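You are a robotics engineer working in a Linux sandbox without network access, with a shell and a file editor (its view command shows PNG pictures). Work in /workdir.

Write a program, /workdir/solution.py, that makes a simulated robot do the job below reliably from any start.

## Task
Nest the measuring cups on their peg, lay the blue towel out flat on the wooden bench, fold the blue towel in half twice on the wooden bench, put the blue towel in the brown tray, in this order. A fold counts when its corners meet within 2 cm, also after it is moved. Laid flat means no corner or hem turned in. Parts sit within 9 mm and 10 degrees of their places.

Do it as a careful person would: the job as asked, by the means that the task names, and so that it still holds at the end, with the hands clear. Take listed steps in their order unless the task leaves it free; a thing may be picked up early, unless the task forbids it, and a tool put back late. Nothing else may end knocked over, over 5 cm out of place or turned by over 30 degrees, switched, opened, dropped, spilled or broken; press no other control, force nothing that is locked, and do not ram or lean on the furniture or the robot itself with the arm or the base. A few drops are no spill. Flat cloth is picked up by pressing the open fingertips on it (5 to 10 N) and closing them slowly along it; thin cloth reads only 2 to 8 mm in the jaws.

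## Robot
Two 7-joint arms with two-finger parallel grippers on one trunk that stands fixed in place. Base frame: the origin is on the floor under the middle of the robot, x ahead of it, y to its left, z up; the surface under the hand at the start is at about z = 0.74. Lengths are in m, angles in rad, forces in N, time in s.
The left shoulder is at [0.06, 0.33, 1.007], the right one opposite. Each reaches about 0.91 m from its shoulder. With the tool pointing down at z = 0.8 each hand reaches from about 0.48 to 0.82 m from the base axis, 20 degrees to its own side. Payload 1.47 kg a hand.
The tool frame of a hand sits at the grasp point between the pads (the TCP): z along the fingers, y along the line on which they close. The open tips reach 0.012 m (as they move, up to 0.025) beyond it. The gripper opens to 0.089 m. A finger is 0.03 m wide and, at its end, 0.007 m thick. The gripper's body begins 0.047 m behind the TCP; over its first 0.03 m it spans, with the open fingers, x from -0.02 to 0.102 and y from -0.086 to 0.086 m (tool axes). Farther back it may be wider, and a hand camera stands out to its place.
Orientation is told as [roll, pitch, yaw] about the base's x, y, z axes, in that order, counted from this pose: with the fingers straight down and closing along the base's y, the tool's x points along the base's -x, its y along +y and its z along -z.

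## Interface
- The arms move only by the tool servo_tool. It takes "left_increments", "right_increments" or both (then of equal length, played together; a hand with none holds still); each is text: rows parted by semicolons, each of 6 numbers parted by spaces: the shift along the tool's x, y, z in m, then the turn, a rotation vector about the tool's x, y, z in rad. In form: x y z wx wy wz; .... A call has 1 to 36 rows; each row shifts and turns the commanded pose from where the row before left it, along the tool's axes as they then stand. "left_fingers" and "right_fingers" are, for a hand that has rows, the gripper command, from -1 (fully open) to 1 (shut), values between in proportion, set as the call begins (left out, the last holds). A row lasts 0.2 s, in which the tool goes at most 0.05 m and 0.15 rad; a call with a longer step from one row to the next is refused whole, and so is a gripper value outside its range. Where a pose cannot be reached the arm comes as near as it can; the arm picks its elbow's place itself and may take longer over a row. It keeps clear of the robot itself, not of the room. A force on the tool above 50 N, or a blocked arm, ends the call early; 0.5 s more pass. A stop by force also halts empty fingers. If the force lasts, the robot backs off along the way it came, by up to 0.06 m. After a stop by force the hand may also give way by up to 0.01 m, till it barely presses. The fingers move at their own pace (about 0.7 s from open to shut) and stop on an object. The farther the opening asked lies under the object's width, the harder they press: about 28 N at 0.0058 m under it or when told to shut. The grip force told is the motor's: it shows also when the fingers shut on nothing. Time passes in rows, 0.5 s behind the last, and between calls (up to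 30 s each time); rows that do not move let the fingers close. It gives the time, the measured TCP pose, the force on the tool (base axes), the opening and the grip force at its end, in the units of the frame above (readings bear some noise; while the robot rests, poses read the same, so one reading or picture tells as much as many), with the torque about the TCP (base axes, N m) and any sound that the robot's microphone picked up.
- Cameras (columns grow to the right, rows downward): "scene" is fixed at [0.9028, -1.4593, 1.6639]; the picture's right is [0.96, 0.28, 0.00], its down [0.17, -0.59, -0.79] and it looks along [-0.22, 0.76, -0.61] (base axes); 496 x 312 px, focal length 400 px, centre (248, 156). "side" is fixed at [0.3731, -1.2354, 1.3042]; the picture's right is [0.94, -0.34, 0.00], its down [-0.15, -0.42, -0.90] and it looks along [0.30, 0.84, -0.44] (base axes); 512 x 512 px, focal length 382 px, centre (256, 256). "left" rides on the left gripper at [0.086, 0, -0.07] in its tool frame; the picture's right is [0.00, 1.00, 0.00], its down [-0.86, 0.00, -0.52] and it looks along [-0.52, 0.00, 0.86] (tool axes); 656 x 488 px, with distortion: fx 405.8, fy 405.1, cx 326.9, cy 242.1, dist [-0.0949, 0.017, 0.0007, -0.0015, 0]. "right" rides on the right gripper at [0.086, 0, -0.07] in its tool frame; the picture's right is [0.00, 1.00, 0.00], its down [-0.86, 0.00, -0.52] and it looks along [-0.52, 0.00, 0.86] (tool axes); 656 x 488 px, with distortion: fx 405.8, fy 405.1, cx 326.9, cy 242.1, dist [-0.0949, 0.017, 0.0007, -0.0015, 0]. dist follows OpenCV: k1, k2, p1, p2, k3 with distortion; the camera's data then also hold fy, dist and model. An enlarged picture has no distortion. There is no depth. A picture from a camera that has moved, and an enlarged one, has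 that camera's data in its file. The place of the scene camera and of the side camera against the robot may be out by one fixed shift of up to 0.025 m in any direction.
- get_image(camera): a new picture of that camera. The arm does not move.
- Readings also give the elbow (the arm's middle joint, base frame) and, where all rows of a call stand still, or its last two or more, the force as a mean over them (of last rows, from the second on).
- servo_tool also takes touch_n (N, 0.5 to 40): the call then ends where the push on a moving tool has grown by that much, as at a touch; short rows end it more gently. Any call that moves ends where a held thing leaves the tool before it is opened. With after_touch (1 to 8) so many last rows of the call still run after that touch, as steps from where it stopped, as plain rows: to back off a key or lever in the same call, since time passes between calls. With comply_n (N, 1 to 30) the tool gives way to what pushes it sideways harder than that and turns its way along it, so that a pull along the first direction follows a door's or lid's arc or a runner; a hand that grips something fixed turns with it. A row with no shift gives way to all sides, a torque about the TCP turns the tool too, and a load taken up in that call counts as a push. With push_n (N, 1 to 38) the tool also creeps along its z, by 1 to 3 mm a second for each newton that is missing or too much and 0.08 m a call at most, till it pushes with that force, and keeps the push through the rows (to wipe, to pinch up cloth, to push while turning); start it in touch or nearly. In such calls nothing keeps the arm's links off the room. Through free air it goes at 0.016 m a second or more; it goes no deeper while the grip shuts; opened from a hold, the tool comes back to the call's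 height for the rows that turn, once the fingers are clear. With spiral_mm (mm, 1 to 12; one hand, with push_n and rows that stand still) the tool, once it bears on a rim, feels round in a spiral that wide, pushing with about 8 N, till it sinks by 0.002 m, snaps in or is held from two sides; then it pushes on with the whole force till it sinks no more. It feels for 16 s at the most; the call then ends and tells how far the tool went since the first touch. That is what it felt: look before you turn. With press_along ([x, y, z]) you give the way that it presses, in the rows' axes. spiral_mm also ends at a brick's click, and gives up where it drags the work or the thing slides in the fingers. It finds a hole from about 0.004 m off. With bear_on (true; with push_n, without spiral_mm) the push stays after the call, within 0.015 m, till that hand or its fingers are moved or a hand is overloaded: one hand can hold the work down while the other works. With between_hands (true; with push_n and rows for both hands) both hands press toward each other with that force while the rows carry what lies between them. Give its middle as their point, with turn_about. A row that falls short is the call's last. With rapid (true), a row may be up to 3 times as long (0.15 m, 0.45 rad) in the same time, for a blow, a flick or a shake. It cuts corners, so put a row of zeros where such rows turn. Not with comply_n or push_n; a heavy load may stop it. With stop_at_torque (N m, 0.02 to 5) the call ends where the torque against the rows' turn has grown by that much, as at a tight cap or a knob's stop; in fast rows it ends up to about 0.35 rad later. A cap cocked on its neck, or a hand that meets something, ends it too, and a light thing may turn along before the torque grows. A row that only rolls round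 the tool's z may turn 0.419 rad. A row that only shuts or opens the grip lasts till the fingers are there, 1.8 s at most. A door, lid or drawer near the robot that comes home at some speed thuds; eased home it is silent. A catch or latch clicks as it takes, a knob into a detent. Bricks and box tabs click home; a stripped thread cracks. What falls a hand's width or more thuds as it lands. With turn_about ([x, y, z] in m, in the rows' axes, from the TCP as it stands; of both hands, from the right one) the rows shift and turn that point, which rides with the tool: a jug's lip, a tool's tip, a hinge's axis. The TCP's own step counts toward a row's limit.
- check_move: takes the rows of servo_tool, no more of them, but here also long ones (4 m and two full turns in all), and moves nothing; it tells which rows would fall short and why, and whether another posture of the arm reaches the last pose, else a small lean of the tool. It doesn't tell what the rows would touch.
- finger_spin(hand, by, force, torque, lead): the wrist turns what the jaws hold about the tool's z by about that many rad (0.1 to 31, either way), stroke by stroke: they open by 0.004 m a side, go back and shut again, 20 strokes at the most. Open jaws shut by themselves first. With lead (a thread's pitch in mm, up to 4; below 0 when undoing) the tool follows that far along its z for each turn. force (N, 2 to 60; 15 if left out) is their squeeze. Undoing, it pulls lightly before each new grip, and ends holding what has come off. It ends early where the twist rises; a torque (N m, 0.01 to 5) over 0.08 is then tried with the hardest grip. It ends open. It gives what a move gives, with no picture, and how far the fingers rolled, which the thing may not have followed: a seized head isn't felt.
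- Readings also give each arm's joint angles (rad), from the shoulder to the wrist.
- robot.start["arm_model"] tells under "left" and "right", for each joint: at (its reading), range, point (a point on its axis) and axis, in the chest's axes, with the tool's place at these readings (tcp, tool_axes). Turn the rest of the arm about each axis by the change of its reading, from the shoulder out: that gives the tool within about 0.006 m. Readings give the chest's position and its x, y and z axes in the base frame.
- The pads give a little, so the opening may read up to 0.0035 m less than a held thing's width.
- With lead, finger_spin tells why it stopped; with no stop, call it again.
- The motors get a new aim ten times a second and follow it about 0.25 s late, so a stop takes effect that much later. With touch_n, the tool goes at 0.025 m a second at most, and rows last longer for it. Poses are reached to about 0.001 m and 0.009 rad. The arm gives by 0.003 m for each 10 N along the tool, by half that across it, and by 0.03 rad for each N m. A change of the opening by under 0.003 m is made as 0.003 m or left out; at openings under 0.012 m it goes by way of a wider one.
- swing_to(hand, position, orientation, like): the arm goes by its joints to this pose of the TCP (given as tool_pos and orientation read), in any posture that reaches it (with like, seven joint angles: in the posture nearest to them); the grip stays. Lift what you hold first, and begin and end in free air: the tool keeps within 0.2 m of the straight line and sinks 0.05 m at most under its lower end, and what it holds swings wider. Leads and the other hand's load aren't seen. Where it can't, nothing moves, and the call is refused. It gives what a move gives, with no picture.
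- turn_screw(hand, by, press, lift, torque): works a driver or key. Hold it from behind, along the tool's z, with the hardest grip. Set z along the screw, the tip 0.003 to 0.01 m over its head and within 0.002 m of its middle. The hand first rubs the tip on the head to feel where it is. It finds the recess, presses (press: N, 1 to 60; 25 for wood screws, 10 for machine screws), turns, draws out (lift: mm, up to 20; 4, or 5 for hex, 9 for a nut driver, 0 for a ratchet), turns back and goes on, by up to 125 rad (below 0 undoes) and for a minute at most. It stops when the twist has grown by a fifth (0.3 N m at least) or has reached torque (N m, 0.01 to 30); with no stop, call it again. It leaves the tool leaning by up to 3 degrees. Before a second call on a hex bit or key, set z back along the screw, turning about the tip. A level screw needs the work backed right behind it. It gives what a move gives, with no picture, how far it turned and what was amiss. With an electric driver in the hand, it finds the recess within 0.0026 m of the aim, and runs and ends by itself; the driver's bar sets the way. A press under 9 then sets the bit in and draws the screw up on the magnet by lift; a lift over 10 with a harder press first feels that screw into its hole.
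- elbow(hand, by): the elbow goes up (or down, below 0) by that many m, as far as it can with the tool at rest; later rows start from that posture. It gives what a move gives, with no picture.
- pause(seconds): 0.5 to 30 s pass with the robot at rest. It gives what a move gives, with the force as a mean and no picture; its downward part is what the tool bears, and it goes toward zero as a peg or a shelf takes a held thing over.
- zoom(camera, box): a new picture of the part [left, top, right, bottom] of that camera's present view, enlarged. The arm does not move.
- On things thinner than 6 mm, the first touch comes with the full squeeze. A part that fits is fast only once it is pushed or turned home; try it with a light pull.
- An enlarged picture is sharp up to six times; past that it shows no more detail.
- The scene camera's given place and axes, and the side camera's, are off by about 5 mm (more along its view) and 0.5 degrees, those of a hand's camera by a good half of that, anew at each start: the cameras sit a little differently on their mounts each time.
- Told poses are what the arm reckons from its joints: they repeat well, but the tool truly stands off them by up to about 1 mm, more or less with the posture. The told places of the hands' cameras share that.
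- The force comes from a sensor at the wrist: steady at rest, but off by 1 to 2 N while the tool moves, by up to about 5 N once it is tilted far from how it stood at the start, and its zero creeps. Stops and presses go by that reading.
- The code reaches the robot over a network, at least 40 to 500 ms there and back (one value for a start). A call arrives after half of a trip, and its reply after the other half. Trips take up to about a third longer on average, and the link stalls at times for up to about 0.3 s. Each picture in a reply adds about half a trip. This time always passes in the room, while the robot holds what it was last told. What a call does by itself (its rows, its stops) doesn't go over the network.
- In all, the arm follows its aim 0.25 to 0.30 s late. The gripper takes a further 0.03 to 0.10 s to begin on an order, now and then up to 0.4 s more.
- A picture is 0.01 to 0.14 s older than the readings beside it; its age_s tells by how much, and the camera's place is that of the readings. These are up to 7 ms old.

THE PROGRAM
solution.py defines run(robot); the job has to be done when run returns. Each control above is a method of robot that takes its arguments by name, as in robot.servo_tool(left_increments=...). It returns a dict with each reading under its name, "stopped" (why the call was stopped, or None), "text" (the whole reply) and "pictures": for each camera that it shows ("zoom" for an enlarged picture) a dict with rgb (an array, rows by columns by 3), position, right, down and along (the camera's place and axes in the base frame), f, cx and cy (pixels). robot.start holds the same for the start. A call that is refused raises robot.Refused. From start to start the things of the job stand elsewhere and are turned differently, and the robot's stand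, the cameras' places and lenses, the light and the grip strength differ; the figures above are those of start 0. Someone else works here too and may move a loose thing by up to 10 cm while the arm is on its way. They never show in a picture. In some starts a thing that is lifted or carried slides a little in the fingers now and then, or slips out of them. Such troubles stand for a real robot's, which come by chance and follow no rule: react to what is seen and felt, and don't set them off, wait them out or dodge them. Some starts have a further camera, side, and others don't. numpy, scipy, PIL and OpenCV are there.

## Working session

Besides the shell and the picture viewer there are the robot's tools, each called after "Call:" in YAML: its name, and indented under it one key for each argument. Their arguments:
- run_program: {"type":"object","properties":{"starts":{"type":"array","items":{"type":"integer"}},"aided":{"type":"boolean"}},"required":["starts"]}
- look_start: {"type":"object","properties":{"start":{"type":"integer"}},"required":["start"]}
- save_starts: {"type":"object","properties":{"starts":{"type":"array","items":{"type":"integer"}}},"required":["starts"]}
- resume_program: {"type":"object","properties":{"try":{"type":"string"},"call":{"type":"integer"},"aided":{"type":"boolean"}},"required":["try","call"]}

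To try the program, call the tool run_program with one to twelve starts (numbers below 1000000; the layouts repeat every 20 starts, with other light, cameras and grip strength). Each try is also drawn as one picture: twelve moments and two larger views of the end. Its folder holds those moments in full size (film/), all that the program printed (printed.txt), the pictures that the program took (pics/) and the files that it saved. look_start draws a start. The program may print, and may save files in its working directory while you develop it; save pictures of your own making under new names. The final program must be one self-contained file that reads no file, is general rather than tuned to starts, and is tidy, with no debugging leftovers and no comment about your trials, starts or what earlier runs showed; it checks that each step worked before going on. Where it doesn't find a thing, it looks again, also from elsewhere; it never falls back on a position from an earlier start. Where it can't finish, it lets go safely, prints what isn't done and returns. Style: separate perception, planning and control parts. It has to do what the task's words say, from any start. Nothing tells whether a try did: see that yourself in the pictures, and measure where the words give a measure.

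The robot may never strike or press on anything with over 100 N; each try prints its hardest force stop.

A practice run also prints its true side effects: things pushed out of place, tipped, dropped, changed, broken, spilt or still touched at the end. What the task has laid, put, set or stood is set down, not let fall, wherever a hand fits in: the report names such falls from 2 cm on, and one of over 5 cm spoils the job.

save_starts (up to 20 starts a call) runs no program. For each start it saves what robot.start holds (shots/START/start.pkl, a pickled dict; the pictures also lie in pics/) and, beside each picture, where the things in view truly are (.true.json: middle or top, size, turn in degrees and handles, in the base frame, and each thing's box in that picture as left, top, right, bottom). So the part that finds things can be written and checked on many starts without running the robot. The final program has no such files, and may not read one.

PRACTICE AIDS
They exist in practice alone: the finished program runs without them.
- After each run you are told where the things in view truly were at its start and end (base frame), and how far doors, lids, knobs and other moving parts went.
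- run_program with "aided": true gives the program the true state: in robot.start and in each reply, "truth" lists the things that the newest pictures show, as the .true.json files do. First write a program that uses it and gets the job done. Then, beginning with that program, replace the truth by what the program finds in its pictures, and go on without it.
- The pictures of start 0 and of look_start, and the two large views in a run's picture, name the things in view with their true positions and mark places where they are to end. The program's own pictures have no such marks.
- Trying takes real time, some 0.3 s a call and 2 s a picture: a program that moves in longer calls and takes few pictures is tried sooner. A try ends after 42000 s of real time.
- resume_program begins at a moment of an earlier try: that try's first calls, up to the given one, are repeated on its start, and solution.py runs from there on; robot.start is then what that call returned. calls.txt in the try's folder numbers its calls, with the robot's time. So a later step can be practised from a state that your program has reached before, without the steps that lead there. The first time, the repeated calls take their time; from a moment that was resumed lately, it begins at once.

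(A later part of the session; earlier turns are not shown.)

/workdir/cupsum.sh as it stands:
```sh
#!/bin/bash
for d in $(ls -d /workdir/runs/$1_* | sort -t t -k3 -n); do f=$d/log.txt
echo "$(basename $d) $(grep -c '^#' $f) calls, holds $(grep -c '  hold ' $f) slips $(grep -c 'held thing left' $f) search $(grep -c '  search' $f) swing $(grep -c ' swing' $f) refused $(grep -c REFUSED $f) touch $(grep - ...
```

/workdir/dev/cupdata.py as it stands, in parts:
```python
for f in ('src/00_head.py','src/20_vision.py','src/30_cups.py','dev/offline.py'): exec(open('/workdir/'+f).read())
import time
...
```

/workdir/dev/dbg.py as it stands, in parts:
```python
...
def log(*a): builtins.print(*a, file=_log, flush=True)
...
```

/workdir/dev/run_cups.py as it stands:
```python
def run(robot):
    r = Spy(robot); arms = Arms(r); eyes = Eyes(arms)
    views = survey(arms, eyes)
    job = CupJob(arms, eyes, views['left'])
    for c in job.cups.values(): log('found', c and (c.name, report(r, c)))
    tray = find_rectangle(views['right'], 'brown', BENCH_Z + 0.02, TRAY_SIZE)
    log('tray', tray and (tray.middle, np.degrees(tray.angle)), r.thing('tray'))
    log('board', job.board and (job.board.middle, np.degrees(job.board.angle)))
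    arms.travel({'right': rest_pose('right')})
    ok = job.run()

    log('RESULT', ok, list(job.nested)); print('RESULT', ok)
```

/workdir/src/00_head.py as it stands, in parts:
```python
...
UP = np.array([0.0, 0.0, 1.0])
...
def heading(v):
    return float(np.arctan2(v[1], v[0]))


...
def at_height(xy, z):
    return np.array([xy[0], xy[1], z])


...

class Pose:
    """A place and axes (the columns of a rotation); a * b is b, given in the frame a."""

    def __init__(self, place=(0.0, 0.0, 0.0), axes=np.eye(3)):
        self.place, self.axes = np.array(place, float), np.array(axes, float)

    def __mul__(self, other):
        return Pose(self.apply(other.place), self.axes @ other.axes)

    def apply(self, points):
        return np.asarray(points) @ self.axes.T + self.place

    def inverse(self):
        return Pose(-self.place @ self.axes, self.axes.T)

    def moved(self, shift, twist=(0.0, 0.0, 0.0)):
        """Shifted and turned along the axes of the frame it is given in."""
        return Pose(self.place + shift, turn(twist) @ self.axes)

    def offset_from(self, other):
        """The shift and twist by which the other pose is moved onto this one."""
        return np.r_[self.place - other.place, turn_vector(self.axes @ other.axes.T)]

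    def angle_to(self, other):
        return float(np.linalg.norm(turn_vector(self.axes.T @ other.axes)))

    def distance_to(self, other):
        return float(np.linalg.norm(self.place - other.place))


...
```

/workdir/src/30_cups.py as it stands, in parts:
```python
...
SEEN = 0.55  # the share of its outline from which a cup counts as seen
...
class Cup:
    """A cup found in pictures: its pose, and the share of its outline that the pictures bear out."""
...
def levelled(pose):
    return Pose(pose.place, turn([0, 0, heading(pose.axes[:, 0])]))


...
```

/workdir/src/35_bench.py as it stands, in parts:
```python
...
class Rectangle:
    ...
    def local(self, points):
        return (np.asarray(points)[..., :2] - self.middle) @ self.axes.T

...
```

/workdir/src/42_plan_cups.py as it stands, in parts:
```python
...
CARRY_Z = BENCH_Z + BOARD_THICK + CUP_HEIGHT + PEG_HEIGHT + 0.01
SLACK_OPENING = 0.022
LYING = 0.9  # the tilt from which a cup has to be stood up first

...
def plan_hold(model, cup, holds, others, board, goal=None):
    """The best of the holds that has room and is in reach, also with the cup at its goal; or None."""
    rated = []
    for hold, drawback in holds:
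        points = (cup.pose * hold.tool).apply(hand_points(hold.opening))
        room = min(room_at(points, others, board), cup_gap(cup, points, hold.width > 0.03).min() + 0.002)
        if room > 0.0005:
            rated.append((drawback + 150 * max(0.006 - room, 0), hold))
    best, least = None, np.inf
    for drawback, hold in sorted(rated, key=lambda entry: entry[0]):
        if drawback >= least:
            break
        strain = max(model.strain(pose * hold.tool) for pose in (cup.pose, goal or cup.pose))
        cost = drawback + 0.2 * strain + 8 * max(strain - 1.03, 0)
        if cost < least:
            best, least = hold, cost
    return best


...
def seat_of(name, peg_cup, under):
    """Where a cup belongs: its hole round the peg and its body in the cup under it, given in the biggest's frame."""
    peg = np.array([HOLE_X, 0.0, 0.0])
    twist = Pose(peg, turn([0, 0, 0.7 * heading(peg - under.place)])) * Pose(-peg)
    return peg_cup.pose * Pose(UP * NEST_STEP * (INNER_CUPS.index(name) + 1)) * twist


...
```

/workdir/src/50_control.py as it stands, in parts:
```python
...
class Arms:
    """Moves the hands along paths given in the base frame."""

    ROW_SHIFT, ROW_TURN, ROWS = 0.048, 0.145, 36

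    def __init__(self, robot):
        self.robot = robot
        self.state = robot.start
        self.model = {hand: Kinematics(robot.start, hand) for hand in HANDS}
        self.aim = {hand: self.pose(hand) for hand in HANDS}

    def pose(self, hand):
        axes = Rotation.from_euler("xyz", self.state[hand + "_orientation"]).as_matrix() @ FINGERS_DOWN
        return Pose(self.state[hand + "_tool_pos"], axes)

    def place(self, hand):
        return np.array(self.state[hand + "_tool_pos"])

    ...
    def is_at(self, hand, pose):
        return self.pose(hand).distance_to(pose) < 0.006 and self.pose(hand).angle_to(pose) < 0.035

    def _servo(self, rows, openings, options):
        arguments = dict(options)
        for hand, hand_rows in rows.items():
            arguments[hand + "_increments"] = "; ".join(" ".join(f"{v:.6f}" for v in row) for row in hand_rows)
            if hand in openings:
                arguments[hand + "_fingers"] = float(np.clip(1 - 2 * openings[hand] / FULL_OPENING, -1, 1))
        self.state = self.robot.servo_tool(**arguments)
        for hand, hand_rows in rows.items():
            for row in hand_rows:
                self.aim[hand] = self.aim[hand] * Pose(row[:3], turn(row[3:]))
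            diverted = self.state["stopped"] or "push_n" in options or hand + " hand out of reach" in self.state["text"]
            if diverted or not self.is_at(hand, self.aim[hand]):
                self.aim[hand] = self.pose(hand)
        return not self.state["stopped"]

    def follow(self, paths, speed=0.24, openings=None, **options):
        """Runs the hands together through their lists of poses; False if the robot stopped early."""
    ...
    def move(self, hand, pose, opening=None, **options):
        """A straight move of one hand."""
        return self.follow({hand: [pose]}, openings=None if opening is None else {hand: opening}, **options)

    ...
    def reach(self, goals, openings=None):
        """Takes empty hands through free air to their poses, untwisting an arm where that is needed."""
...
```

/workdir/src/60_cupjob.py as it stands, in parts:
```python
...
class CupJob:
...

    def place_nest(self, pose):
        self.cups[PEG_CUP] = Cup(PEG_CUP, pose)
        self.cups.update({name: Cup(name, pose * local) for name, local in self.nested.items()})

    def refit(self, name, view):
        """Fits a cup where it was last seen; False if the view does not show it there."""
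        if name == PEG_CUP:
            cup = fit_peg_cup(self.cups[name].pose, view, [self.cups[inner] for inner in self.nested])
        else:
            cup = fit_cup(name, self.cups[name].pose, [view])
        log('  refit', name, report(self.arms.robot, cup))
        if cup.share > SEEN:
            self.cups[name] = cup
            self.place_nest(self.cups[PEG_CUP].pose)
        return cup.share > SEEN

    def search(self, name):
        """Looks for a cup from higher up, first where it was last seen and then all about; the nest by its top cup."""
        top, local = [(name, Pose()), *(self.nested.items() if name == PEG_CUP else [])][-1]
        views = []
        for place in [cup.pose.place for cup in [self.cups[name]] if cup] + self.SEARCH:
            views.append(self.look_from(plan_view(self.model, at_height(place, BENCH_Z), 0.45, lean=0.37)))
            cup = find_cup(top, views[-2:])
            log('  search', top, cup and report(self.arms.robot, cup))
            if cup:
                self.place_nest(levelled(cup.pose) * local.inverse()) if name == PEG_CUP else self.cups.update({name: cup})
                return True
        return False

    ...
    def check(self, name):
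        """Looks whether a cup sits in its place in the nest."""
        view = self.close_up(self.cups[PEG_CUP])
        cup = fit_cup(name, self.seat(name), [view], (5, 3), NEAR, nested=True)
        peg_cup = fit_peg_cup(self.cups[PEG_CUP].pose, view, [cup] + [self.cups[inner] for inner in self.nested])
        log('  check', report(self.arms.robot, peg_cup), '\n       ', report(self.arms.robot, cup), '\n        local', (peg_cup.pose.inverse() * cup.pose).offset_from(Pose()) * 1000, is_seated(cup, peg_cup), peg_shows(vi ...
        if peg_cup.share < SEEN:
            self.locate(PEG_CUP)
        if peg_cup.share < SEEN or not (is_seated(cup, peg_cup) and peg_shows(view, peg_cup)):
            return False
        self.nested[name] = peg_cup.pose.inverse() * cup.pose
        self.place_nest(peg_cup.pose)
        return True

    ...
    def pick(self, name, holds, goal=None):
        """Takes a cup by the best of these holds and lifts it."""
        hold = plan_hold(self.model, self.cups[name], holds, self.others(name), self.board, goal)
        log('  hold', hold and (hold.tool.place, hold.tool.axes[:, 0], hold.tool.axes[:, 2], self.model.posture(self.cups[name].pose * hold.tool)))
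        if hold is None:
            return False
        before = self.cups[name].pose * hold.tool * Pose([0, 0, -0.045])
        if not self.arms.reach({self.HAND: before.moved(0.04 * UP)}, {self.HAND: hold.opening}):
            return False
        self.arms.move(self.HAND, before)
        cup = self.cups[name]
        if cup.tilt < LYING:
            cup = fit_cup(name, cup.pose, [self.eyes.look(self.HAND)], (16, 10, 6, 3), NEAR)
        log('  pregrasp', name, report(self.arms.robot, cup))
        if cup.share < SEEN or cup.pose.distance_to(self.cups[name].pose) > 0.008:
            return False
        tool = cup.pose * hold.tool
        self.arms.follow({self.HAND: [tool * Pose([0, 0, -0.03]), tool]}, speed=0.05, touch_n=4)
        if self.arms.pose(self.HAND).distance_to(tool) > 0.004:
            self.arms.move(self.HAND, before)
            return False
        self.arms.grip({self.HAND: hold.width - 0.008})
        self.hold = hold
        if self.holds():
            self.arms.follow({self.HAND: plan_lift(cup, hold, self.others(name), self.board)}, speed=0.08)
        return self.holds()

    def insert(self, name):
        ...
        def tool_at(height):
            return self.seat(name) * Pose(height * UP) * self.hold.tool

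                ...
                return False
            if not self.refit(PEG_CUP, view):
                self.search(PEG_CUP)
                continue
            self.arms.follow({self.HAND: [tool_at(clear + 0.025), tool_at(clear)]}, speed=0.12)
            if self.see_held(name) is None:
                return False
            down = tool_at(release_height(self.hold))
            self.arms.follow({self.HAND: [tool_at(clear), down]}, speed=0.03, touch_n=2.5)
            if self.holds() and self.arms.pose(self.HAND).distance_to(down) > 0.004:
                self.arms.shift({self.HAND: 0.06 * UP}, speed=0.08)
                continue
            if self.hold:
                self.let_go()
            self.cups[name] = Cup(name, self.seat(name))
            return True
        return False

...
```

```bash
cd /workdir; grep 'refit teal' runs/013*/log.txt | awk '{print}' | sed 's/.*start//; s/.log.txt: *refit teal//' | cut -c1-120; grep -v '^#' runs/013_start11/log.txt | sed -n 30,48p | cut -c1-150; ls runs/013_start12/pics/*left.png | tail -12
```

```text
10 share 0.91 at [341.744 216.291 791.758] tilt 0.1 yaw -76.7 | err [-0.3  0.2 -0.3] yaw 0.3 truetilt 0
10 share 0.80 at [342.028 215.456 791.423] tilt 0.1 yaw -76.9 | err [-0.1  0.3 -0.6] yaw 0.1 truetilt 0
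11 share 0.93 at [406.035 237.08  791.55 ] tilt 0.2 yaw 174.7 | err [ 0.4  0.5 -0.6] yaw -0.3 truetilt 0
11 share 0.80 at [405.863 237.793 791.912] tilt 0.1 yaw 174.9 | err [ 0.2  1.1 -0. ] yaw -0.1 truetilt 0
11 share 0.74 at [405.266 237.211 791.466] tilt 0.1 yaw 174.6 | err [-0.4  0.6 -0.5] yaw -0.4 truetilt 0
11 share 0.75 at [405.135 237.412 792.105] tilt 0.1 yaw 174.7 | err [-0.6  0.8  0.1] yaw -0.3 truetilt 0
11 share 0.74 at [405.049 237.52  792.099] tilt 0.1 yaw 174.7 | err [-0.7  0.9  0.1] yaw -0.3 truetilt 0
11 share 0.79 at [404.788 237.614 792.066] tilt 0.1 yaw 174.8 | err [0.1 0.9 0.1] yaw -0.2 truetilt 0
11 share 0.76 at [403.919 237.755 791.511] tilt 0.1 yaw 174.8 | err [-0.8  0.1 -0.4] yaw -0.2 truetilt 0
11 share 0.91 at [403.972 236.978 792.338] tilt 0.1 yaw 174.6 | err [-0.7 -0.6  0.3] yaw -0.4 truetilt 0
12 share 0.93 at [379.182 238.804 791.713] tilt 0.1 yaw -180.0 | err [ 0.4 -0.2 -0.3] yaw 0.0 truetilt 0
12 share 0.81 at [378.92  239.234 792.381] tilt 0.1 yaw -179.9 | err [0.1 0.2 0.4] yaw 0.1 truetilt 0
12 share 0.76 at [378.966 239.513 792.168] tilt 0.1 yaw -179.5 | err [0.2 0.3 0.2] yaw 0.5 truetilt 0
12 share 0.67 at [378.575 238.699 791.743] tilt 0.1 yaw -178.6 | err [-0.2  0.1 -0.2] yaw 0.4 truetilt 0
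12 share 0.58 at [378.651 238.72  791.972] tilt 0.1 yaw -178.7 | err [0.8 0.2 0. ] yaw 0.3 truetilt 0
4 share 0.98 at [364.092 217.34  790.86 ] tilt 0.1 yaw -119.1 | err [-0.4 -0.2 -1.2] yaw -0.1 truetilt 0
4 share 0.85 at [364.301 217.221 791.244] tilt 0.1 yaw -119.1 | err [-0.2 -0.3 -0.8] yaw -0.1 truetilt 0
6 share 0.96 at [361.504 220.511 791.498] tilt 0.1 yaw 169.4 | err [ 1.2 -0.7 -0.6] yaw -0.6 truetilt 0
6 share 0.86 at [361.716 220.53  791.796] tilt 0.1 yaw 169.5 | err [ 1.3 -0.8 -0.2] yaw -0.5 truetilt 0
6 share 0.71 at [361.942 221.363 793.31 ] tilt 0.0 yaw 169.7 | err [ 1.6 -0.   1.3] yaw -0.3 truetilt 0
6 share 0.72 at [361.796 220.381 791.977] tilt 0.1 yaw 169.4 | err [ 1.4 -0.9 -0. ] yaw -0.6 truetilt 0
7 share 0.98 at [374.691 187.643 791.47 ] tilt 0.1 yaw -177.7 | err [-0.1  0.6 -0.6] yaw 0.3 truetilt 0
7 share 0.91 at [374.492 188.637 791.131] tilt 0.1 yaw -177.3 | err [-0.3  1.4 -0.8] yaw 0.7 truetilt 0
8 share 0.92 at [411.487 242.763 792.093] tilt 0.1 yaw 179.1 | err [-0.3 -0.8  0.1] yaw 0.1 truetilt 0
8 share 0.90 at [411.198 243.056 792.366] tilt 0.0 yaw 179.2 | err [ 0.4 -0.6  0.4] yaw 0.2 truetilt 0
8 share 0.78 at [411.911 243.203 791.747] tilt 0.1 yaw 179.7 | err [ 1.1 -0.6 -0.2] yaw 0.7 truetilt 0
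8 share 0.84 at [411.079 243.094 792.076] tilt 0.1 yaw 179.1 | err [ 0.3 -0.5  0.1] yaw 0.1 truetilt 0
9 share 0.91 at [337.555 216.472 792.048] tilt 0.1 yaw -162.2 | err [-0.   0.6  0. ] yaw -0.2 truetilt 0
9 share 0.79 at [337.842 216.491 792.378] tilt 0.0 yaw -162.2 | err [0.3 0.6 0.4] yaw -0.2 truetilt 0
9 share 0.87 at [338.638 216.33  792.029] tilt 0.2 yaw -162.6 | err [ 1.  -0.4  0.1] yaw 0.4 truetilt 0
9 share 0.86 at [337.272 217.105 791.627] tilt 0.0 yaw -162.6 | err [-0.4  0.4 -0.4] yaw 0.4 truetilt 0
  pregrasp orange share 0.92 at [674.176 147.376 786.345] tilt 19.1 yaw -67.3 | err [-1.6 -0.9 -0. ] yaw -1.3 truetilt 19
  held orange change [ -2.187   2.282  -0.212  16.626 -24.279  40.629] share 0.62 at [592.812 202.558 871.62 ] tilt 20.2 yaw -69.3 | err [-3.4 -0.8 -1
  held orange change [  0.51   -2.508  -0.945  -7.17   16.793 -46.729] share 0.81 at [522.966 358.543 889.311] tilt 0.0 yaw 178.3 | err [-0.2  0.4 -0.
  refit teal share 0.74 at [405.266 237.211 791.466] tilt 0.1 yaw 174.6 | err [-0.4  0.6 -0.5] yaw -0.4 truetilt 0
  held orange change [-0.054 -0.06   0.033  1.024  0.728 -0.637] share 0.99 at [403.095 236.692 846.856] tilt 0.0 yaw 175.3 | err [-0.7  0.7 -0.4] yaw
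  held orange change [-0.062 -0.009 -0.012  1.153 -1.066  1.237] share 0.91 at [403.052 237.166 871.112] tilt 0.0 yaw 175.2 | err [-0.7  0.2 -0.2] yaw
  held orange change [ 0.155  0.024  0.002 -2.374  0.354  0.428] share 0.80 at [492.272 357.505 887.102] tilt 0.0 yaw 175.2 | err [-0.5 -0.5 -0.2] yaw
  refit teal share 0.75 at [405.135 237.412 792.105] tilt 0.1 yaw 174.7 | err [-0.6  0.8  0.1] yaw -0.3 truetilt 0
  held orange change [-0.049 -0.033  0.02   0.265  1.008 -0.753] share 0.97 at [402.984 237.236 846.937] tilt 0.0 yaw 175.2 | err [-0.8  0.2 -0.3] yaw
  held orange change [-0.08  -0.02   0.016  0.558 -1.132  0.563] share 0.89 at [402.51  237.572 871.947] tilt 0.0 yaw 175.2 | err [-1.2  0.6 -0.6] yaw
  held orange change [ 0.132  0.068 -0.008 -2.456  0.227  0.943] share 0.79 at [491.607 358.504 888.155] tilt 0.0 yaw 175.1 | err [-0.1  0.5 -0.3] yaw
  refit teal share 0.74 at [405.049 237.52  792.099] tilt 0.1 yaw 174.7 | err [-0.7  0.9  0.1] yaw -0.3 truetilt 0
  held orange change [-0.061 -0.067  0.029  1.808  0.701 -1.003] share 0.97 at [402.843 238.056 847.258] tilt 0.0 yaw 175.6 | err [-1.   0.8 -0.1] yaw
  held orange change [-0.074  0.02  -0.013 -0.335 -0.758  0.825] share 0.90 at [403.266 238.731 871.729] tilt 0.0 yaw 175.6 | err [-0.5  0.5 -0.6] yaw
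  held orange change [ 0.13   0.047  0.001 -1.728  0.124  0.497] share 0.80 at [492.046 359.121 887.693] tilt 0.0 yaw 175.4 | err [-0.7 -0.  -0.7] yaw
  refit teal share 0.79 at [404.788 237.614 792.066] tilt 0.1 yaw 174.8 | err [0.1 0.9 0.1] yaw -0.2 truetilt 0
  held orange change [-0.039 -0.039  0.023  1.36   0.892 -0.649] share 0.94 at [402.205 238.473 846.812] tilt 0.0 yaw 175.4 | err [-0.6  0.3 -0.5] yaw
  held orange change [-0.087 -0.038  0.004  0.819 -0.923  0.493] share 0.89 at [402.574 237.862 871.337] tilt 0.0 yaw 175.4 | err [-1.2  0.8 -0.1] yaw
  refit orange share 0.98 at [605.78  205.933 791.602] tilt 0.0 yaw 165.0 | err [-1.  -0.7 -0.5] yaw 0.0 truetilt 0
runs/013_start12/pics/090_left.png
runs/013_start12/pics/095_left.png
runs/013_start12/pics/098_left.png
runs/013_start12/pics/100_left.png
runs/013_start12/pics/106_left.png
runs/013_start12/pics/108_left.png
runs/013_start12/pics/110_left.png
runs/013_start12/pics/114_left.png
runs/013_start12/pics/118_left.png
runs/013_start12/pics/121_left.png
runs/013_start12/pics/123_left.png
runs/013_start12/pics/129_left.png
```

```bash
cd /workdir; grep -A9 'at \[403.095' runs/013_start11/log.txt | cut -c1-330 | head -4;  grep '^#7[5-9] \|^#8[01] \|check\|local' runs/013_start12/log.txt | cut -c1-200 | head -16; grep -A1 'check' runs/013_start12/log.txt | cut -c1-150
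```

```text
  held orange change [-0.054 -0.06   0.033  1.024  0.728 -0.637] share 0.99 at [403.095 236.692 846.856] tilt 0.0 yaw 175.3 | err [-0.7  0.7 -0.4] yaw 0.3 truetilt 0
#62 t=126.7 w=3 servo[7] touch_n=2.5 l [0.348 0.241 0.829] [ 0.01 -0.2   3.05] F[-0.2  0.6  0.2] op0.0200/18 q[ 0.9 -0.2 -0.6  2.6 -0.1  0.9  0.3]  
#63 t=128.5 w=2 servo[4]  l [0.348 0.241 0.889] [ 0.01 -0.2   3.05] F[ 0.   0.1 -0.1] op0.0200/19 q[ 0.9 -0.4 -0.6  2.6 -0.2  1.1  0.4]  
#64 get_image left
  check share 0.83 at [378.955 238.549 792.767] tilt 0.1 yaw -179.9 | err [ 0.1 -0.5  0.8] yaw 0.1 truetilt 0 
        local [ 1.326  0.462  4.796  0.351 10.805 -1.464] True True
  check share 0.77 at [378.624 238.503 792.494] tilt 0.1 yaw -179.5 | err [-0.2 -0.7  0.6] yaw 0.5 truetilt 0 
        local [  1.68    2.468   8.998 -37.321   2.036 -13.723] True True
  check share 0.73 at [378.794 238.667 793.288] tilt 0.1 yaw -177.9 | err [-0.  -0.3  1.3] yaw 1.1 truetilt 0 
        local [  1.338   4.16   14.345 -15.249 -12.909 -47.66 ] True True
#75 t=122.1 w=2 servo[1] left_fin=0.73 l [0.489 0.443 0.81 ] [0.   0.01 1.78] F[-0.4  0.3  0.1] op0.0199/20 q[-0.7  0.2  0.4  2.3 -0.1  0.6 -1.5]  
#76 t=124.5 w=3 servo[8]  l [0.466 0.412 0.884] [0.   0.01 1.78] F[-0.3 -0.1 -0.4] op0.0199/20 q[-0.7 -0.1  0.5  2.4  0.1  0.8 -1.6]  
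#77 get_image left
#78 t=128.0 w=4 servo[12]  l [0.37  0.353 0.916] [ 0.   -0.   -3.13] F[-0.3  0.  -0.2] op0.0199/20 q[-0.7 -0.6  0.6  2.6  0.4  1.1 -0.4]  
#79 get_image left
#80 t=130.7 w=2 servo[8]  l [0.31  0.233 0.875] [0.   0.01 3.14] F[-0.3  0.1 -0.2] op0.0199/20 q[-0.4 -0.8  0.8  2.8  0.7  1.1 -0.2]  
#81 get_image left
  check share 0.70 at [378.385 238.266 793.353] tilt 0.2 yaw -179.3 | err [ 0.6 -0.   1.4] yaw -0.3 truetilt 0 
        local [  0.181   6.4    21.364 -25.979 -66.024 -18.49 ] False False
  check share 0.70 at [378.714 238.172 793.228] tilt 0.2 yaw -179.1 | err [ 0.9 -0.2  1.3] yaw -0.1 truetilt 0 
  check share 0.83 at [378.955 238.549 792.767] tilt 0.1 yaw -179.9 | err [ 0.1 -0.5  0.8] yaw 0.1 truetilt 0 
        share 0.71 at [377.639 238.083 797.566] tilt 0.5 yaw 180.0 | err [ 0.5 -0.9  0.3] yaw -0.0 truetilt 0 
--
  check share 0.77 at [378.624 238.503 792.494] tilt 0.1 yaw -179.5 | err [-0.2 -0.7  0.6] yaw 0.5 truetilt 0 
        share 0.95 at [376.988 236.014 801.495] tilt 2.2 yaw 179.7 | err [-0.7 -0.1 -0.5] yaw -0.3 truetilt 0 
--
  check share 0.73 at [378.794 238.667 793.288] tilt 0.1 yaw -177.9 | err [-0.  -0.3  1.3] yaw 1.1 truetilt 0 
        share 0.98 at [377.639 234.463 807.637] tilt 1.2 yaw 179.3 | err [0.3 0.2 1.2] yaw -0.7 truetilt 0 
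--
  check share 0.70 at [378.385 238.266 793.353] tilt 0.2 yaw -179.3 | err [ 0.6 -0.   1.4] yaw -0.3 truetilt 0 
        share 0.92 at [378.342 231.862 814.717] tilt 4.2 yaw 179.6 | err [ 0.2 -0.4  1.5] yaw -0.4 truetilt 4 
--
  check share 0.70 at [378.714 238.172 793.228] tilt 0.2 yaw -179.1 | err [ 0.9 -0.2  1.3] yaw -0.1 truetilt 0 
        share 0.91 at [378.663 231.791 814.381] tilt 4.1 yaw 179.6 | err [ 0.5 -0.6  1.1] yaw -0.4 truetilt 4 
--
  check share 0.69 at [378.567 238.358 793.166] tilt 0.2 yaw -178.4 | err [ 0.8 -0.4  1.2] yaw 0.6 truetilt 0 
        share 0.95 at [376.473 235.308 811.556] tilt 0.3 yaw 178.8 | err [-0.4 -0.9 -0.5] yaw -0.2 truetilt 0 
```

```bash
cd /workdir; python3 - <<'EOF'
p='src/00_head.py'; s=open(p).read()
s=s.replace('''    def angle_to(self, other):''','''    def toward(self, other, share):
        return self.moved(*(share * other.offset_from(self)).reshape(2, 3))

    def angle_to(self, other):''').replace("\n\n\n\nclass Pose","\n\n\nclass Pose")
open(p,'w').write(s)
p='src/50_control.py'; s=open(p).read()
s=s.replace('''            if diverted or not self.is_at(hand, self.aim[hand]):
                self.aim[hand] = self.pose(hand)
''','''            log('      resid', self.pose(hand).offset_from(self.aim[hand]) * 1000)
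            on_course = not diverted and self.is_at(hand, self.aim[hand])
            self.aim[hand] = self.aim[hand].toward(self.pose(hand), 0.6 if on_course else 1.0)
''')
s=s.replace('''    """Moves the hands along paths given in the base frame."""''','''    """Moves the hands along paths given in the base frame.

    Rows count from the commanded pose, which is not told; aim is its estimate from the rows sent and the poses read.
    """''')
open(p,'w').write(s)
p='src/42_plan_cups.py'; s=open(p).read()
s=s.replace("0.7 * heading(peg - under.place)","0.4 * heading(peg - under.place)")
s=s.replace('''        strain = max(model.strain(pose * hold.tool) for pose in (cup.pose, goal or cup.pose))
''','''        tools = [pose * hold.tool for pose in (cup.pose, goal or cup.pose)]
        strain = max(model.strain(tool) for tool in tools + [tools[0] * APPROACH, tools[0].moved(0.09 * UP)])
''')
s=s.replace("cost = drawback + 0.2 * strain + 8 * max(strain - 1.03, 0)","cost = drawback + 0.2 * strain + 5 * max(strain - 1.03, 0)")
s=s.replace("LYING = 0.9","APPROACH = Pose([0, 0, -0.05])\nLYING = 0.9")
open(p,'w').write(s)
p='src/60_cupjob.py'; s=open(p).read()
s=s.replace('''hold.tool * Pose([0, 0, -0.045])
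        if not self.arms.reach({self.HAND: before.moved(0.04 * UP)}, {self.HAND: hold.opening}):
            return False
''','''hold.tool * APPROACH
        if not self.arms.reach({self.HAND: Pose(at_height(before.place, max(before.place[2], CARRY_Z + 0.03)), before.axes)}, {self.HAND: hold.opening}):
            return False
''')
s=s.replace("if self.arms.pose(self.HAND).distance_to(tool) > 0.004:","if self.arms.pose(self.HAND).distance_to(tool) > 0.005:")
s=s.replace('''            self.arms.follow({self.HAND: [tool_at(clear), down]}, speed=0.03, touch_n=2.5)
''','''            if self.arms.follow({self.HAND: [tool_at(clear), tool_at(0.025)]}, speed=0.03, touch_n=2.5):
                self.arms.move(self.HAND, down, speed=0.03, touch_n=2.5)
''')
s=s.replace("distance_to(down) > 0.004","distance_to(down) > 0.005")
s=s.replace('''        if cup.share > SEEN:
            self.cups[name] = cup
            self.place_nest(self.cups[PEG_CUP].pose)
        return cup.share > SEEN
''','''        if cup.share > SEEN:
            self.note(cup)
        return cup.share > SEEN
''')
s=s.replace('''    def place_nest(self, pose):
        self.cups[PEG_CUP] = Cup(PEG_CUP, pose)
        self.cups.update({name: Cup(name, pose * local) for name, local in self.nested.items()})
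''','''    def note(self, cup):
        """Keeps a cup's pose. The nest goes with the biggest cup, whose sightings are averaged while they agree."""
        old, self.cups[cup.name] = self.cups[cup.name], cup
        if cup.name == PEG_CUP:
            if old and old.pose.distance_to(cup.pose) < 0.002 and old.pose.angle_to(cup.pose) < 0.025:
                cup.pose = old.pose.toward(cup.pose, 0.5)
            self.cups.update({name: Cup(name, cup.pose * local) for name, local in self.nested.items()})
''')
s=s.replace('''                self.place_nest(levelled(cup.pose) * local.inverse()) if name == PEG_CUP else self.cups.update({name: cup})
''','''                self.note(Cup(name, cup.pose * local.inverse(), cup.share))
''')
s=s.replace("self.place_nest(peg_cup.pose)","self.note(peg_cup)")
open(p,'w').write(s)
EOF
./mk.sh src/00* src/20* src/30* src/35* src/40* src/42* src/50* src/60* src/90* dev/dbg.py dev/run_cups.py
```

```text
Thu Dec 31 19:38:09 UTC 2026
```

Call:
run_program:
  starts: [4,7,10,13,14,15,17,19]
  aided: true

```text
start 4: the program ran to its end; ended at 144 s after 90 calls; force stops 0; side effects: none; picture: runs/014_start4/film.png
truly, at the start (base frame, m): teal measuring cup middle [0.352, 0.195, 0.784], turned -29.0 degrees; yellow measuring cup middle [0.383, 0.382, 0.772], turned 137.0 degrees; pink measuring cup middle [0.511, 0.243, 0.772], turned 173.0 degrees; orange measuring cup middle [0.641, 0.104, 0.757], turned 31.0 degrees; white measuring cup middle [0.627, 0.388, 0.772], turned 152.0 degrees; blue towel middle [0.422, -0.187, 0.761], its own corners [[0.538, -0.233, 0.743], [0.421, -0.116, 0.759], [0.437, -0.127, 0.774], [0.382, -0.307, 0.761]], 26% lying open; wooden bench top [0.615, -0.11, 0.74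], turned -90.0 degrees; linen tray top [0.398, -0.419, 0.746], turned -80.0 degrees; cup board middle [0.466, 0.288, 0.746], turned -97.0 degrees; brown tray middle [0.398, -0.419, 0.757], turned -80.0 degrees
truly, at the end (base frame, m): teal measuring cup middle [0.351, 0.195, 0.784], turned -30.0 degrees; yellow measuring cup middle [0.349, 0.191, 0.777], turned -31.0 degrees; pink measuring cup middle [0.347, 0.188, 0.782], turned -31.0 degrees; orange measuring cup middle [0.346, 0.185, 0.787], turned -30.0 degrees; white measuring cup middle [0.344, 0.183, 0.792], turned -31.0 degrees; blue towel middle [0.422, -0.187, 0.761], its own corners [[0.538, -0.233, 0.743], [0.421, -0.116, 0.759], [0.437, -0.127, 0.774], [0.382, -0.307, 0.761]], 26% lying open; wooden bench top [0.615, -0.11, 0.74], turned -90.0 degrees; linen tray top [0.398, -0.419, 0.746], turned -80.0 degrees; cup board middle [0.466, 0.288, 0.746], turned -97.0 degrees; brown tray middle [0.398, -0.419, 0.757], turned -80.0 degrees
RESULT True

start 7: the program ran to its end; ended at 160 s after 104 calls; force stops 0; side effects: none; picture: runs/014_start7/film.png
truly, at the start (base frame, m): teal measuring cup middle [0.349, 0.186, 0.784], turned -88.0 degrees; yellow measuring cup middle [0.309, 0.345, 0.772], turned 79.0 degrees; pink measuring cup middle [0.495, 0.211, 0.772], turned -178.0 degrees; orange measuring cup middle [0.645, 0.115, 0.765], turned -14.0 degrees; white measuring cup middle [0.565, 0.345, 0.772], turned 81.0 degrees; blue towel middle [0.412, -0.042, 0.763], its own corners [[0.502, -0.13, 0.741], [0.436, 0.02, 0.756], [0.459, 0.0, 0.789], [0.355, -0.161, 0.741]], 24% lying open; wooden bench top [0.615, -0.11, 0.74], turned -90.0 degrees; linen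 tray top [0.434, -0.468, 0.746], turned -91.0 degrees; cup board middle [0.443, 0.248, 0.746], turned -88.0 degrees
truly, at the end (base frame, m): teal measuring cup middle [0.348, 0.186, 0.784], turned -88.0 degrees; yellow measuring cup middle [0.343, 0.186, 0.777], turned -88.0 degrees; pink measuring cup middle [0.34, 0.187, 0.782], turned -88.0 degrees; orange measuring cup middle [0.337, 0.185, 0.787], turned -87.0 degrees; white measuring cup middle [0.334, 0.185, 0.792], turned -87.0 degrees; blue towel middle [0.412, -0.042, 0.763], its own corners [[0.502, -0.13, 0.741], [0.436, 0.02, 0.756], [0.459, 0.0, 0.789], [0.355, -0.161, 0.741]], 24% lying open; wooden bench top [0.615, -0.11, 0.74], turned -90.0 degrees; linen tray top [0.434, -0.468, 0.746], turned -91.0 degrees; cup board middle [0.443, 0.248, 0.746], turned -88.0 degrees; brown tray middle [0.434, -0.468, 0.757], turned -91.0 degrees
RESULT True

start 10: the program ran to its end; ended at 253 s after 120 calls; force stops 0; side effects: none; picture: runs/014_start10/film.png
truly, at the start (base frame, m): teal measuring cup middle [0.348, 0.191, 0.784], turned 13.0 degrees; yellow measuring cup middle [0.253, 0.378, 0.772], turned -159.0 degrees; pink measuring cup middle [0.49, 0.241, 0.772], turned -178.0 degrees; orange measuring cup middle [0.651, 0.224, 0.762], turned 150.0 degrees; white measuring cup middle [0.445, 0.413, 0.772], turned 175.0 degrees; blue towel middle [0.452, -0.117, 0.761], its own corners [[0.57, -0.157, 0.741], [0.447, -0.048, 0.748], [0.479, -0.055, 0.776], [0.416, -0.251, 0.742]], 26% lying open; wooden bench top [0.615, -0.11, 0.74], turned -90.0 degrees; linen tray top [0.425, -0.451, 0.746], turned -79.0 degrees; cup board middle [0.439, 0.279, 0.746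], turned -88.0 degrees; brown tray middle [0.425, -0.451, 0.757], turned -79.0 degrees
truly, at the end (base frame, m): teal measuring cup middle [0.348, 0.191, 0.784], turned 13.0 degrees; yellow measuring cup middle [0.349, 0.186, 0.777], turned 13.0 degrees; pink measuring cup middle [0.349, 0.182, 0.782], turned 13.0 degrees; orange measuring cup middle [0.35, 0.179, 0.787], turned 13.0 degrees; white measuring cup middle [0.35, 0.177, 0.792], turned 13.0 degrees; blue towel middle [0.452, -0.117, 0.761], its own corners [[0.57, -0.157, 0.741], [0.447, -0.048, 0.748], [0.479, -0.055, 0.776], [0.416, -0.251, 0.742]], 26% lying open; wooden bench top [0.615, -0.11, 0.74], turned -90.0 degrees; linen tray top [0.425, -0.451, 0.746], turned -79.0 degrees; cup board middle [0.439, 0.279, 0.746], turned -88.0 degrees; brown tray middle [0.425, -0.451, 0.757], turned -79.0 degrees
RESULT True

start 13: the program ran to its end; ended at 130 s after 88 calls; force stops 0; side effects: none; picture: runs/014_start13/film.png
truly, at the start (base frame, m): teal measuring cup middle [0.373, 0.189, 0.784], turned -83.0 degrees; yellow measuring cup middle [0.336, 0.376, 0.772], turned -141.0 degrees; pink measuring cup middle [0.505, 0.226, 0.772], turned -173.0 degrees; orange measuring cup middle [0.685, 0.183, 0.76], turned 51.0 degrees; white measuring cup middle [0.617, 0.324, 0.772], turned 81.0 degrees; blue towel middle [0.371, -0.082, 0.761], its own corners [[0.462, -0.164, 0.741], [0.386, -0.009, 0.741], [0.412, -0.04, 0.768], [0.274, -0.188, 0.741]], 25% lying open; wooden bench top [0.615, -0.11, 0.74], turned -90.0 degrees; linen tray top [0.397, -0.45, 0.746], turned -85.0 degrees; cup board middle [0.451, 0.258, 0.746], turned -83.0 degrees; brown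 tray middle [0.397, -0.45, 0.757], turned -85.0 degrees
truly, at the end (base frame, m): teal measuring cup middle [0.373, 0.189, 0.784], turned -84.0 degrees; yellow measuring cup middle [0.368, 0.19, 0.777], turned -84.0 degrees; pink measuring cup middle [0.364, 0.189, 0.782], turned -83.0 degrees; orange measuring cup middle [0.362, 0.189, 0.787], turned -84.0 degrees; white measuring cup middle [0.359, 0.187, 0.792], turned -84.0 degrees; blue towel middle [0.371, -0.082, 0.761], its own corners [[0.462, -0.164, 0.741], [0.386, -0.009, 0.741], [0.412, -0.04, 0.768], [0.274, -0.188, 0.741]], 25% lying open; wooden bench top [0.615, -0.11, 0.74], turned -90.0 degrees; linen tray top [0.397, -0.45, 0.746], turned -85.0 degrees; cup board middle [0.451, 0.258, 0.746], turned -83.0 degrees; brown tray middle [0.397, -0.45, 0.757], turned -85.0 degrees
RESULT True

start 14: the program ran to its end; ended at 169 s after 90 calls; force stops 0; side effects: none; picture: runs/014_start14/film.png
truly, at the start (base frame, m): teal measuring cup middle [0.343, 0.305, 0.784], turned -72.0 degrees; yellow measuring cup middle [0.362, 0.467, 0.772], turned -85.0 degrees; pink measuring cup middle [0.521, 0.374, 0.772], turned -175.0 degrees; orange measuring cup middle [0.712, 0.319, 0.757], turned 94.0 degrees; white measuring cup middle [0.614, 0.516, 0.772], turned 83.0 degrees; blue towel middle [0.398, -0.031, 0.759], its own corners [[0.521, -0.051, 0.741], [0.394, 0.033, 0.758], [0.424, 0.053, 0.765], [0.324, -0.177, 0.741]], 32% lying open; wooden bench top [0.615, 0.04, 0.74], turned -90.0 degrees; linen tray top [0.425, -0.349, 0.746], turned -65.0 degrees; cup board middle [0.468, 0.408, 0.746], turned -85.0 degrees
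truly, at the end (base frame, m): teal measuring cup middle [0.344, 0.305, 0.784], turned -71.0 degrees; yellow measuring cup middle [0.34, 0.303, 0.777], turned -72.0 degrees; pink measuring cup middle [0.337, 0.302, 0.782], turned -72.0 degrees; orange measuring cup middle [0.334, 0.3, 0.787], turned -74.0 degrees; white measuring cup middle [0.331, 0.3, 0.792], turned -73.0 degrees; blue towel middle [0.398, -0.031, 0.759], its own corners [[0.521, -0.051, 0.741], [0.394, 0.033, 0.758], [0.424, 0.053, 0.765], [0.324, -0.177, 0.741]], 32% lying open; wooden bench top [0.615, 0.04, 0.74], turned -90.0 degrees; linen tray top [0.425, -0.349, 0.746], turned -65.0 degrees; cup board middle [0.468, 0.408, 0.746], turned -85.0 degrees; brown tray middle [0.425, -0.349, 0.757], turned -65.0 degrees
RESULT True

start 15: the program ran to its end; ended at 145 s after 103 calls; force stops 0; side effects: none; picture: runs/014_start15/film.png
truly, at the start (base frame, m): teal measuring cup middle [0.371, 0.283, 0.784], turned -77.0 degrees; yellow measuring cup middle [0.34, 0.459, 0.772], turned -125.0 degrees; pink measuring cup middle [0.528, 0.322, 0.772], turned -134.0 degrees; orange measuring cup middle [0.703, 0.327, 0.757], turned 111.0 degrees; white measuring cup middle [0.527, 0.509, 0.772], turned 163.0 degrees; blue towel middle [0.467, 0.046, 0.76], its own corners [[0.565, -0.033, 0.742], [0.468, 0.096, 0.741], [0.508, 0.103, 0.761], [0.375, -0.062, 0.742]], 28% lying open; wooden bench top [0.615, -0.01, 0.74], turned -90.0 degrees; linen tray top [0.401, -0.383, 0.746], turned -79.0 degrees; cup board middle [0.451, 0.362, 0.746], turned -77.0 degrees
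truly, at the end (base frame, m): teal measuring cup middle [0.37, 0.283, 0.784], turned -77.0 degrees; yellow measuring cup middle [0.366, 0.282, 0.777], turned -77.0 degrees; pink measuring cup middle [0.363, 0.282, 0.782], turned -76.0 degrees; orange measuring cup middle [0.361, 0.281, 0.787], turned -76.0 degrees; white measuring cup middle [0.357, 0.28, 0.792], turned -76.0 degrees; blue towel middle [0.467, 0.046, 0.76], its own corners [[0.565, -0.033, 0.742], [0.468, 0.096, 0.741], [0.508, 0.103, 0.761], [0.375, -0.062, 0.742]], 28% lying open; wooden bench top [0.615, -0.01, 0.74], turned -90.0 degrees; linen tray top [0.401, -0.383, 0.746], turned -79.0 degrees; cup board middle [0.451, 0.362, 0.746], turned -77.0 degrees; brown tray middle [0.401, -0.383, 0.757], turned -79.0 degrees
RESULT True

start 17: the program ran to its end; ended at 146 s after 90 calls; force stops 0; side effects: none; picture: runs/014_start17/film.png
truly, at the start (base frame, m): teal measuring cup middle [0.36, 0.23, 0.784], turned -88.0 degrees; yellow measuring cup middle [0.313, 0.419, 0.772], turned 177.0 degrees; pink measuring cup middle [0.506, 0.255, 0.772], turned -178.0 degrees; orange measuring cup middle [0.678, 0.184, 0.759], turned 119.0 degrees; white measuring cup middle [0.534, 0.395, 0.772], turned 119.0 degrees; blue towel middle [0.43, -0.077, 0.76], its own corners [[0.519, -0.158, 0.741], [0.462, -0.01, 0.754], [0.48, -0.031, 0.764], [0.326, -0.169, 0.741]], 28% lying open; wooden bench top [0.615, -0.11, 0.74], turned -90.0 degrees; linen tray top [0.429, -0.434, 0.746], turned -106.0 degrees; cup board middle [0.454, 0.292, 0.746], turned -88.0 degrees; brown tray middle [0.429, -0.434, 0.757], turned -106.0 degrees
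truly, at the end (base frame, m): teal measuring cup middle [0.36, 0.23, 0.784], turned -88.0 degrees; yellow measuring cup middle [0.356, 0.231, 0.777], turned -87.0 degrees; pink measuring cup middle [0.352, 0.231, 0.782], turned -87.0 degrees; orange measuring cup middle [0.349, 0.229, 0.787], turned -88.0 degrees; white measuring cup middle [0.346, 0.23, 0.792], turned -88.0 degrees; blue towel middle [0.43, -0.077, 0.76], its own corners [[0.519, -0.158, 0.741], [0.462, -0.01, 0.754], [0.48, -0.031, 0.764], [0.326, -0.169, 0.741]], 28% lying open; wooden bench top [0.615, -0.11, 0.74], turned -90.0 degrees; linen tray top [0.429, -0.434, 0.746], turned -106.0 degrees; cup board middle [0.454, 0.292, 0.746], turned -88.0 degrees; brown tray middle [0.429, -0.434, 0.757], turned -106.0 degrees
RESULT True

start 19: the program ran to its end; ended at 128 s after 90 calls; force stops 0; side effects: none; picture: runs/014_start19/film.png
truly, at the start (base frame, m): teal measuring cup middle [0.388, 0.235, 0.784], turned -119.0 degrees; yellow measuring cup middle [0.391, 0.443, 0.762], turned 175.0 degrees; pink measuring cup middle [0.543, 0.263, 0.772], turned -176.0 degrees; orange measuring cup middle [0.665, 0.171, 0.772], turned -21.0 degrees; white measuring cup middle [0.566, 0.443, 0.772], turned 170.0 degrees; blue towel middle [0.486, -0.116, 0.762], its own corners [[0.607, -0.145, 0.747], [0.479, -0.038, 0.747], [0.506, -0.052, 0.77], [0.472, -0.264, 0.741]], 26% lying open; wooden bench top [0.665, -0.06, 0.74], turned -90.0 degrees; linen tray top [0.468, -0.441, 0.746], turned -108.0 degrees; cup board middle [0.49, 0.297, 0.746], turned -86.0 degrees; brown tray middle [0.468, -0.441, 0.757], turned -108.0 degrees
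truly, at the end (base frame, m): teal measuring cup middle [0.388, 0.235, 0.784], turned -119.0 degrees; yellow measuring cup middle [0.385, 0.239, 0.777], turned -119.0 degrees; pink measuring cup middle [0.382, 0.24, 0.782], turned -119.0 degrees; orange measuring cup middle [0.379, 0.242, 0.787], turned -118.0 degrees; white measuring cup middle [0.377, 0.243, 0.792], turned -117.0 degrees; blue towel middle [0.486, -0.116, 0.762], its own corners [[0.607, -0.145, 0.747], [0.479, -0.038, 0.747], [0.506, -0.052, 0.77], [0.472, -0.264, 0.741]], 26% lying open; wooden bench top [0.665, -0.06, 0.74], turned -90.0 degrees; linen tray top [0.468, -0.441, 0.746], turned -108.0 degrees; cup board middle [0.49, 0.297, 0.746], turned -86.0 degrees; brown tray middle [0.468, -0.441, 0.757], turned -108.0 degrees
RESULT True
```

```bash
cd /workdir; ./cupsum.sh 014; grep -B1 'resid' runs/014_start14/log.txt | grep -v '^--' | cut -c1-75 | paste - - | sed -n 8,36p
```

```text
014_start4 90 calls, holds 4 slips 0 search 0 swing 1 refused 0 touch 0 badcheck 0 RESULT True ['yellow', 'pink', 'orange', 'white']
014_start7 104 calls, holds 5 slips 1 search 1 swing 1 refused 0 touch 0 badcheck 0 RESULT True ['yellow', 'pink', 'orange', 'white']
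014_start10 120 calls, holds 6 slips 2 search 4 swing 0 refused 0 touch 0 badcheck 0 RESULT True ['yellow', 'pink', 'orange', 'white']
014_start13 88 calls, holds 4 slips 0 search 0 swing 0 refused 0 touch 1 badcheck 0 RESULT True ['yellow', 'pink', 'orange', 'white']
014_start14 90 calls, holds 4 slips 0 search 0 swing 1 refused 0 touch 0 badcheck 0 RESULT True ['yellow', 'pink', 'orange', 'white']
014_start15 103 calls, holds 5 slips 0 search 1 swing 1 refused 0 touch 0 badcheck 0 RESULT True ['yellow', 'pink', 'orange', 'white']
014_start17 90 calls, holds 4 slips 0 search 0 swing 1 refused 0 touch 0 badcheck 0 RESULT True ['yellow', 'pink', 'orange', 'white']
014_start19 90 calls, holds 4 slips 0 search 0 swing 1 refused 0 touch 0 badcheck 0 RESULT True ['yellow', 'pink', 'orange', 'white']
      resid [-0.398  0.176  0.125  3.976  1.526  1.786]	#16 t=32.3 w=1 servo[1]  l [0.327 0.464 0.86 ] [ 0.01  0.   -3.06] F[0.3 0.
      resid [-0.398  0.376 -0.375 -2.745 -2.055  1.798]	#18 t=36.0 w=2 servo[6] touch_n=4 l [0.327 0.464 0.81 ] [-0.    0.   -3.06]
      resid [ 0.443  0.27   0.513  2.84  -1.733  3.315]	#19 t=38.1 w=2 servo[1] left_fin=0.73 l [0.327 0.463 0.81 ] [-0.    0.   -3
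      resid [ 0.077  0.008  0.305  1.136 -0.693  1.326]	#20 t=40.7 w=3 servo[8]  l [0.357 0.438 0.884] [ 0.    0.   -3.06] F[ 0.1  
      resid [-0.152  0.074 -0.224  0.601  1.086 -5.694]	#22 t=44.1 w=4 servo[9]  l [0.426 0.17  0.9  ] [-0.02  0.03 -2.81] F[ 0.3  
      resid [ 0.171 -0.958  0.363 -3.206  4.275 -2.223]	#24 t=47.8 w=3 servo[10]  l [0.307 0.292 0.859] [-0.    0.   -2.82] F[ 0.4 
      resid [-0.47   0.2   -0.5    3.527  1.515  5.701]	#26 t=50.5 w=2 servo[5] touch_n=2.5 l [0.308 0.292 0.84 ] [ 0.01  0.01 -2.8
      resid [ 0.018 -0.26  -0.252 -2.416 -8.289 -2.515]	#27 t=52.2 w=2 servo[4] touch_n=2.5 l [0.307 0.292 0.821] [ 0.01  0.01 -2.8
      resid [-0.386  0.439  0.218 -3.95  -3.53  -2.503]	#28 t=53.6 w=1 servo[1] left_fin=0.28 l [0.308 0.293 0.821] [ 0.    0.   -2
      resid [-0.054  0.376  0.387  1.616  1.716 -0.977]	#29 t=55.0 w=1 servo[2]  l [0.308 0.292 0.866] [ 0.    0.01 -2.83] F[0.2 0.
      resid [ 0.078 -0.35  -0.045  0.307 -1.523  1.604]	#30 t=56.7 w=1 servo[3] left_fin=-1.0 l [0.351 0.306 0.954] [-0.   -0.   -2
      resid [ 0.633  0.622 -0.181  3.195  3.129 -1.498]	#32 t=61.4 w=3 servo[15] left_fin=-1.0 l [0.523 0.359 0.957] [0.   0.   1.6
      resid [ 0.913 -0.391  0.192 -1.388  4.907 -0.015]	#34 t=63.8 w=1 servo[3] left_fin=0.06 l [0.518 0.397 0.86 ] [ 0.   -0.01  1
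      resid [-0.837 -0.588  0.013 -2.249 -0.045 -3.36 ]	#35 t=65.0 w=1 servo[1]  l [0.519 0.399 0.86 ] [ 0.   -0.01  1.66] F[0.2 0.
      resid [-0.537  0.912 -0.387 -2.248 -0.055  5.64 ]	#37 t=68.6 w=2 servo[6] touch_n=4 l [0.519 0.399 0.81 ] [0.   0.   1.66] F[
      resid [ 0.428 -0.332  0.03   1.175 -0.156  3.621]	#38 t=70.4 w=2 servo[1] left_fin=0.73 l [0.519 0.399 0.81 ] [0.   0.   1.66
      resid [ 0.171  0.167  0.212  2.637 -1.88   3.451]	#39 t=73.0 w=3 servo[8]  l [0.497 0.426 0.884] [0.   0.   1.65] F[ 0.1  0.1
      resid [-0.189  0.546 -0.088  3.168  0.003 -3.379]	#41 t=77.7 w=5 servo[15]  l [0.433 0.174 0.904] [ 0.   -0.   -2.83] F[ 0.3 
      resid [-0.535 -0.031  0.502  1.68  -2.515 -2.568]	#43 t=81.3 w=4 servo[10]  l [0.313 0.294 0.864] [ 0.   -0.   -2.83] F[ 0.2 
      resid [-0.701  0.028  0.168  1.638  2.314 -3.925]	#45 t=84.0 w=2 servo[5] touch_n=2.5 l [0.314 0.294 0.845] [ 0.   -0.   -2.8
      resid [-0.377 -0.389  0.468  1.337  1.625 -2.617]	#46 t=85.8 w=2 servo[4] touch_n=2.5 l [0.314 0.294 0.825] [ 0.01 -0.   -2.8
      resid [ 0.339  0.006 -0.079 -7.558 -3.368  5.419]	#47 t=87.2 w=1 servo[1] left_fin=0.28 l [0.314 0.294 0.825] [ 0.01 -0.   -2
      resid [ 0.136  0.102 -0.032 -2.073 -1.036  2.164]	#48 t=88.6 w=1 servo[2]  l [0.313 0.295 0.866] [ 0.01 -0.   -2.82] F[ 0.2  
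      resid [-0.846  0.441 -0.113 -1.467 -1.676  0.868]	#49 t=90.2 w=1 servo[3] left_fin=-1.0 l [0.352 0.306 0.954] [-0.   -0.   -2
      resid [ 0.84  -0.643  0.257  0.339  2.21  -5.301]	#51 t=93.7 w=2 servo[9] left_fin=-1.0 l [0.713 0.318 0.94 ] [-0.   -0.   -3
      resid [ 0.52   1.15  -1.256  4.797  3.315  4.68 ]	#53 t=96.8 w=2 servo[3] left_fin=0.06 l [0.748 0.322 0.856] [ 0.02 -0.1  -3
      resid [-0.087 -0.178 -0.2    3.936  1.965 -2.968]	#54 t=98.1 w=1 servo[1]  l [0.748 0.323 0.838] [ 0.03 -0.1  -3.06] F[-0.2  
      resid [ 0.213  0.422  0.321 -3.862 -0.611  6.804]	#56 t=101.8 w=2 servo[6] touch_n=4 l [0.743 0.321 0.788] [ 0.02 -0.08 -3.08
      resid [-0.057  0.151 -0.043 -2.661 -4.498 -3.76 ]	#57 t=103.6 w=1 servo[1] left_fin=0.73 l [0.743 0.321 0.788] [ 0.02 -0.08 -
```

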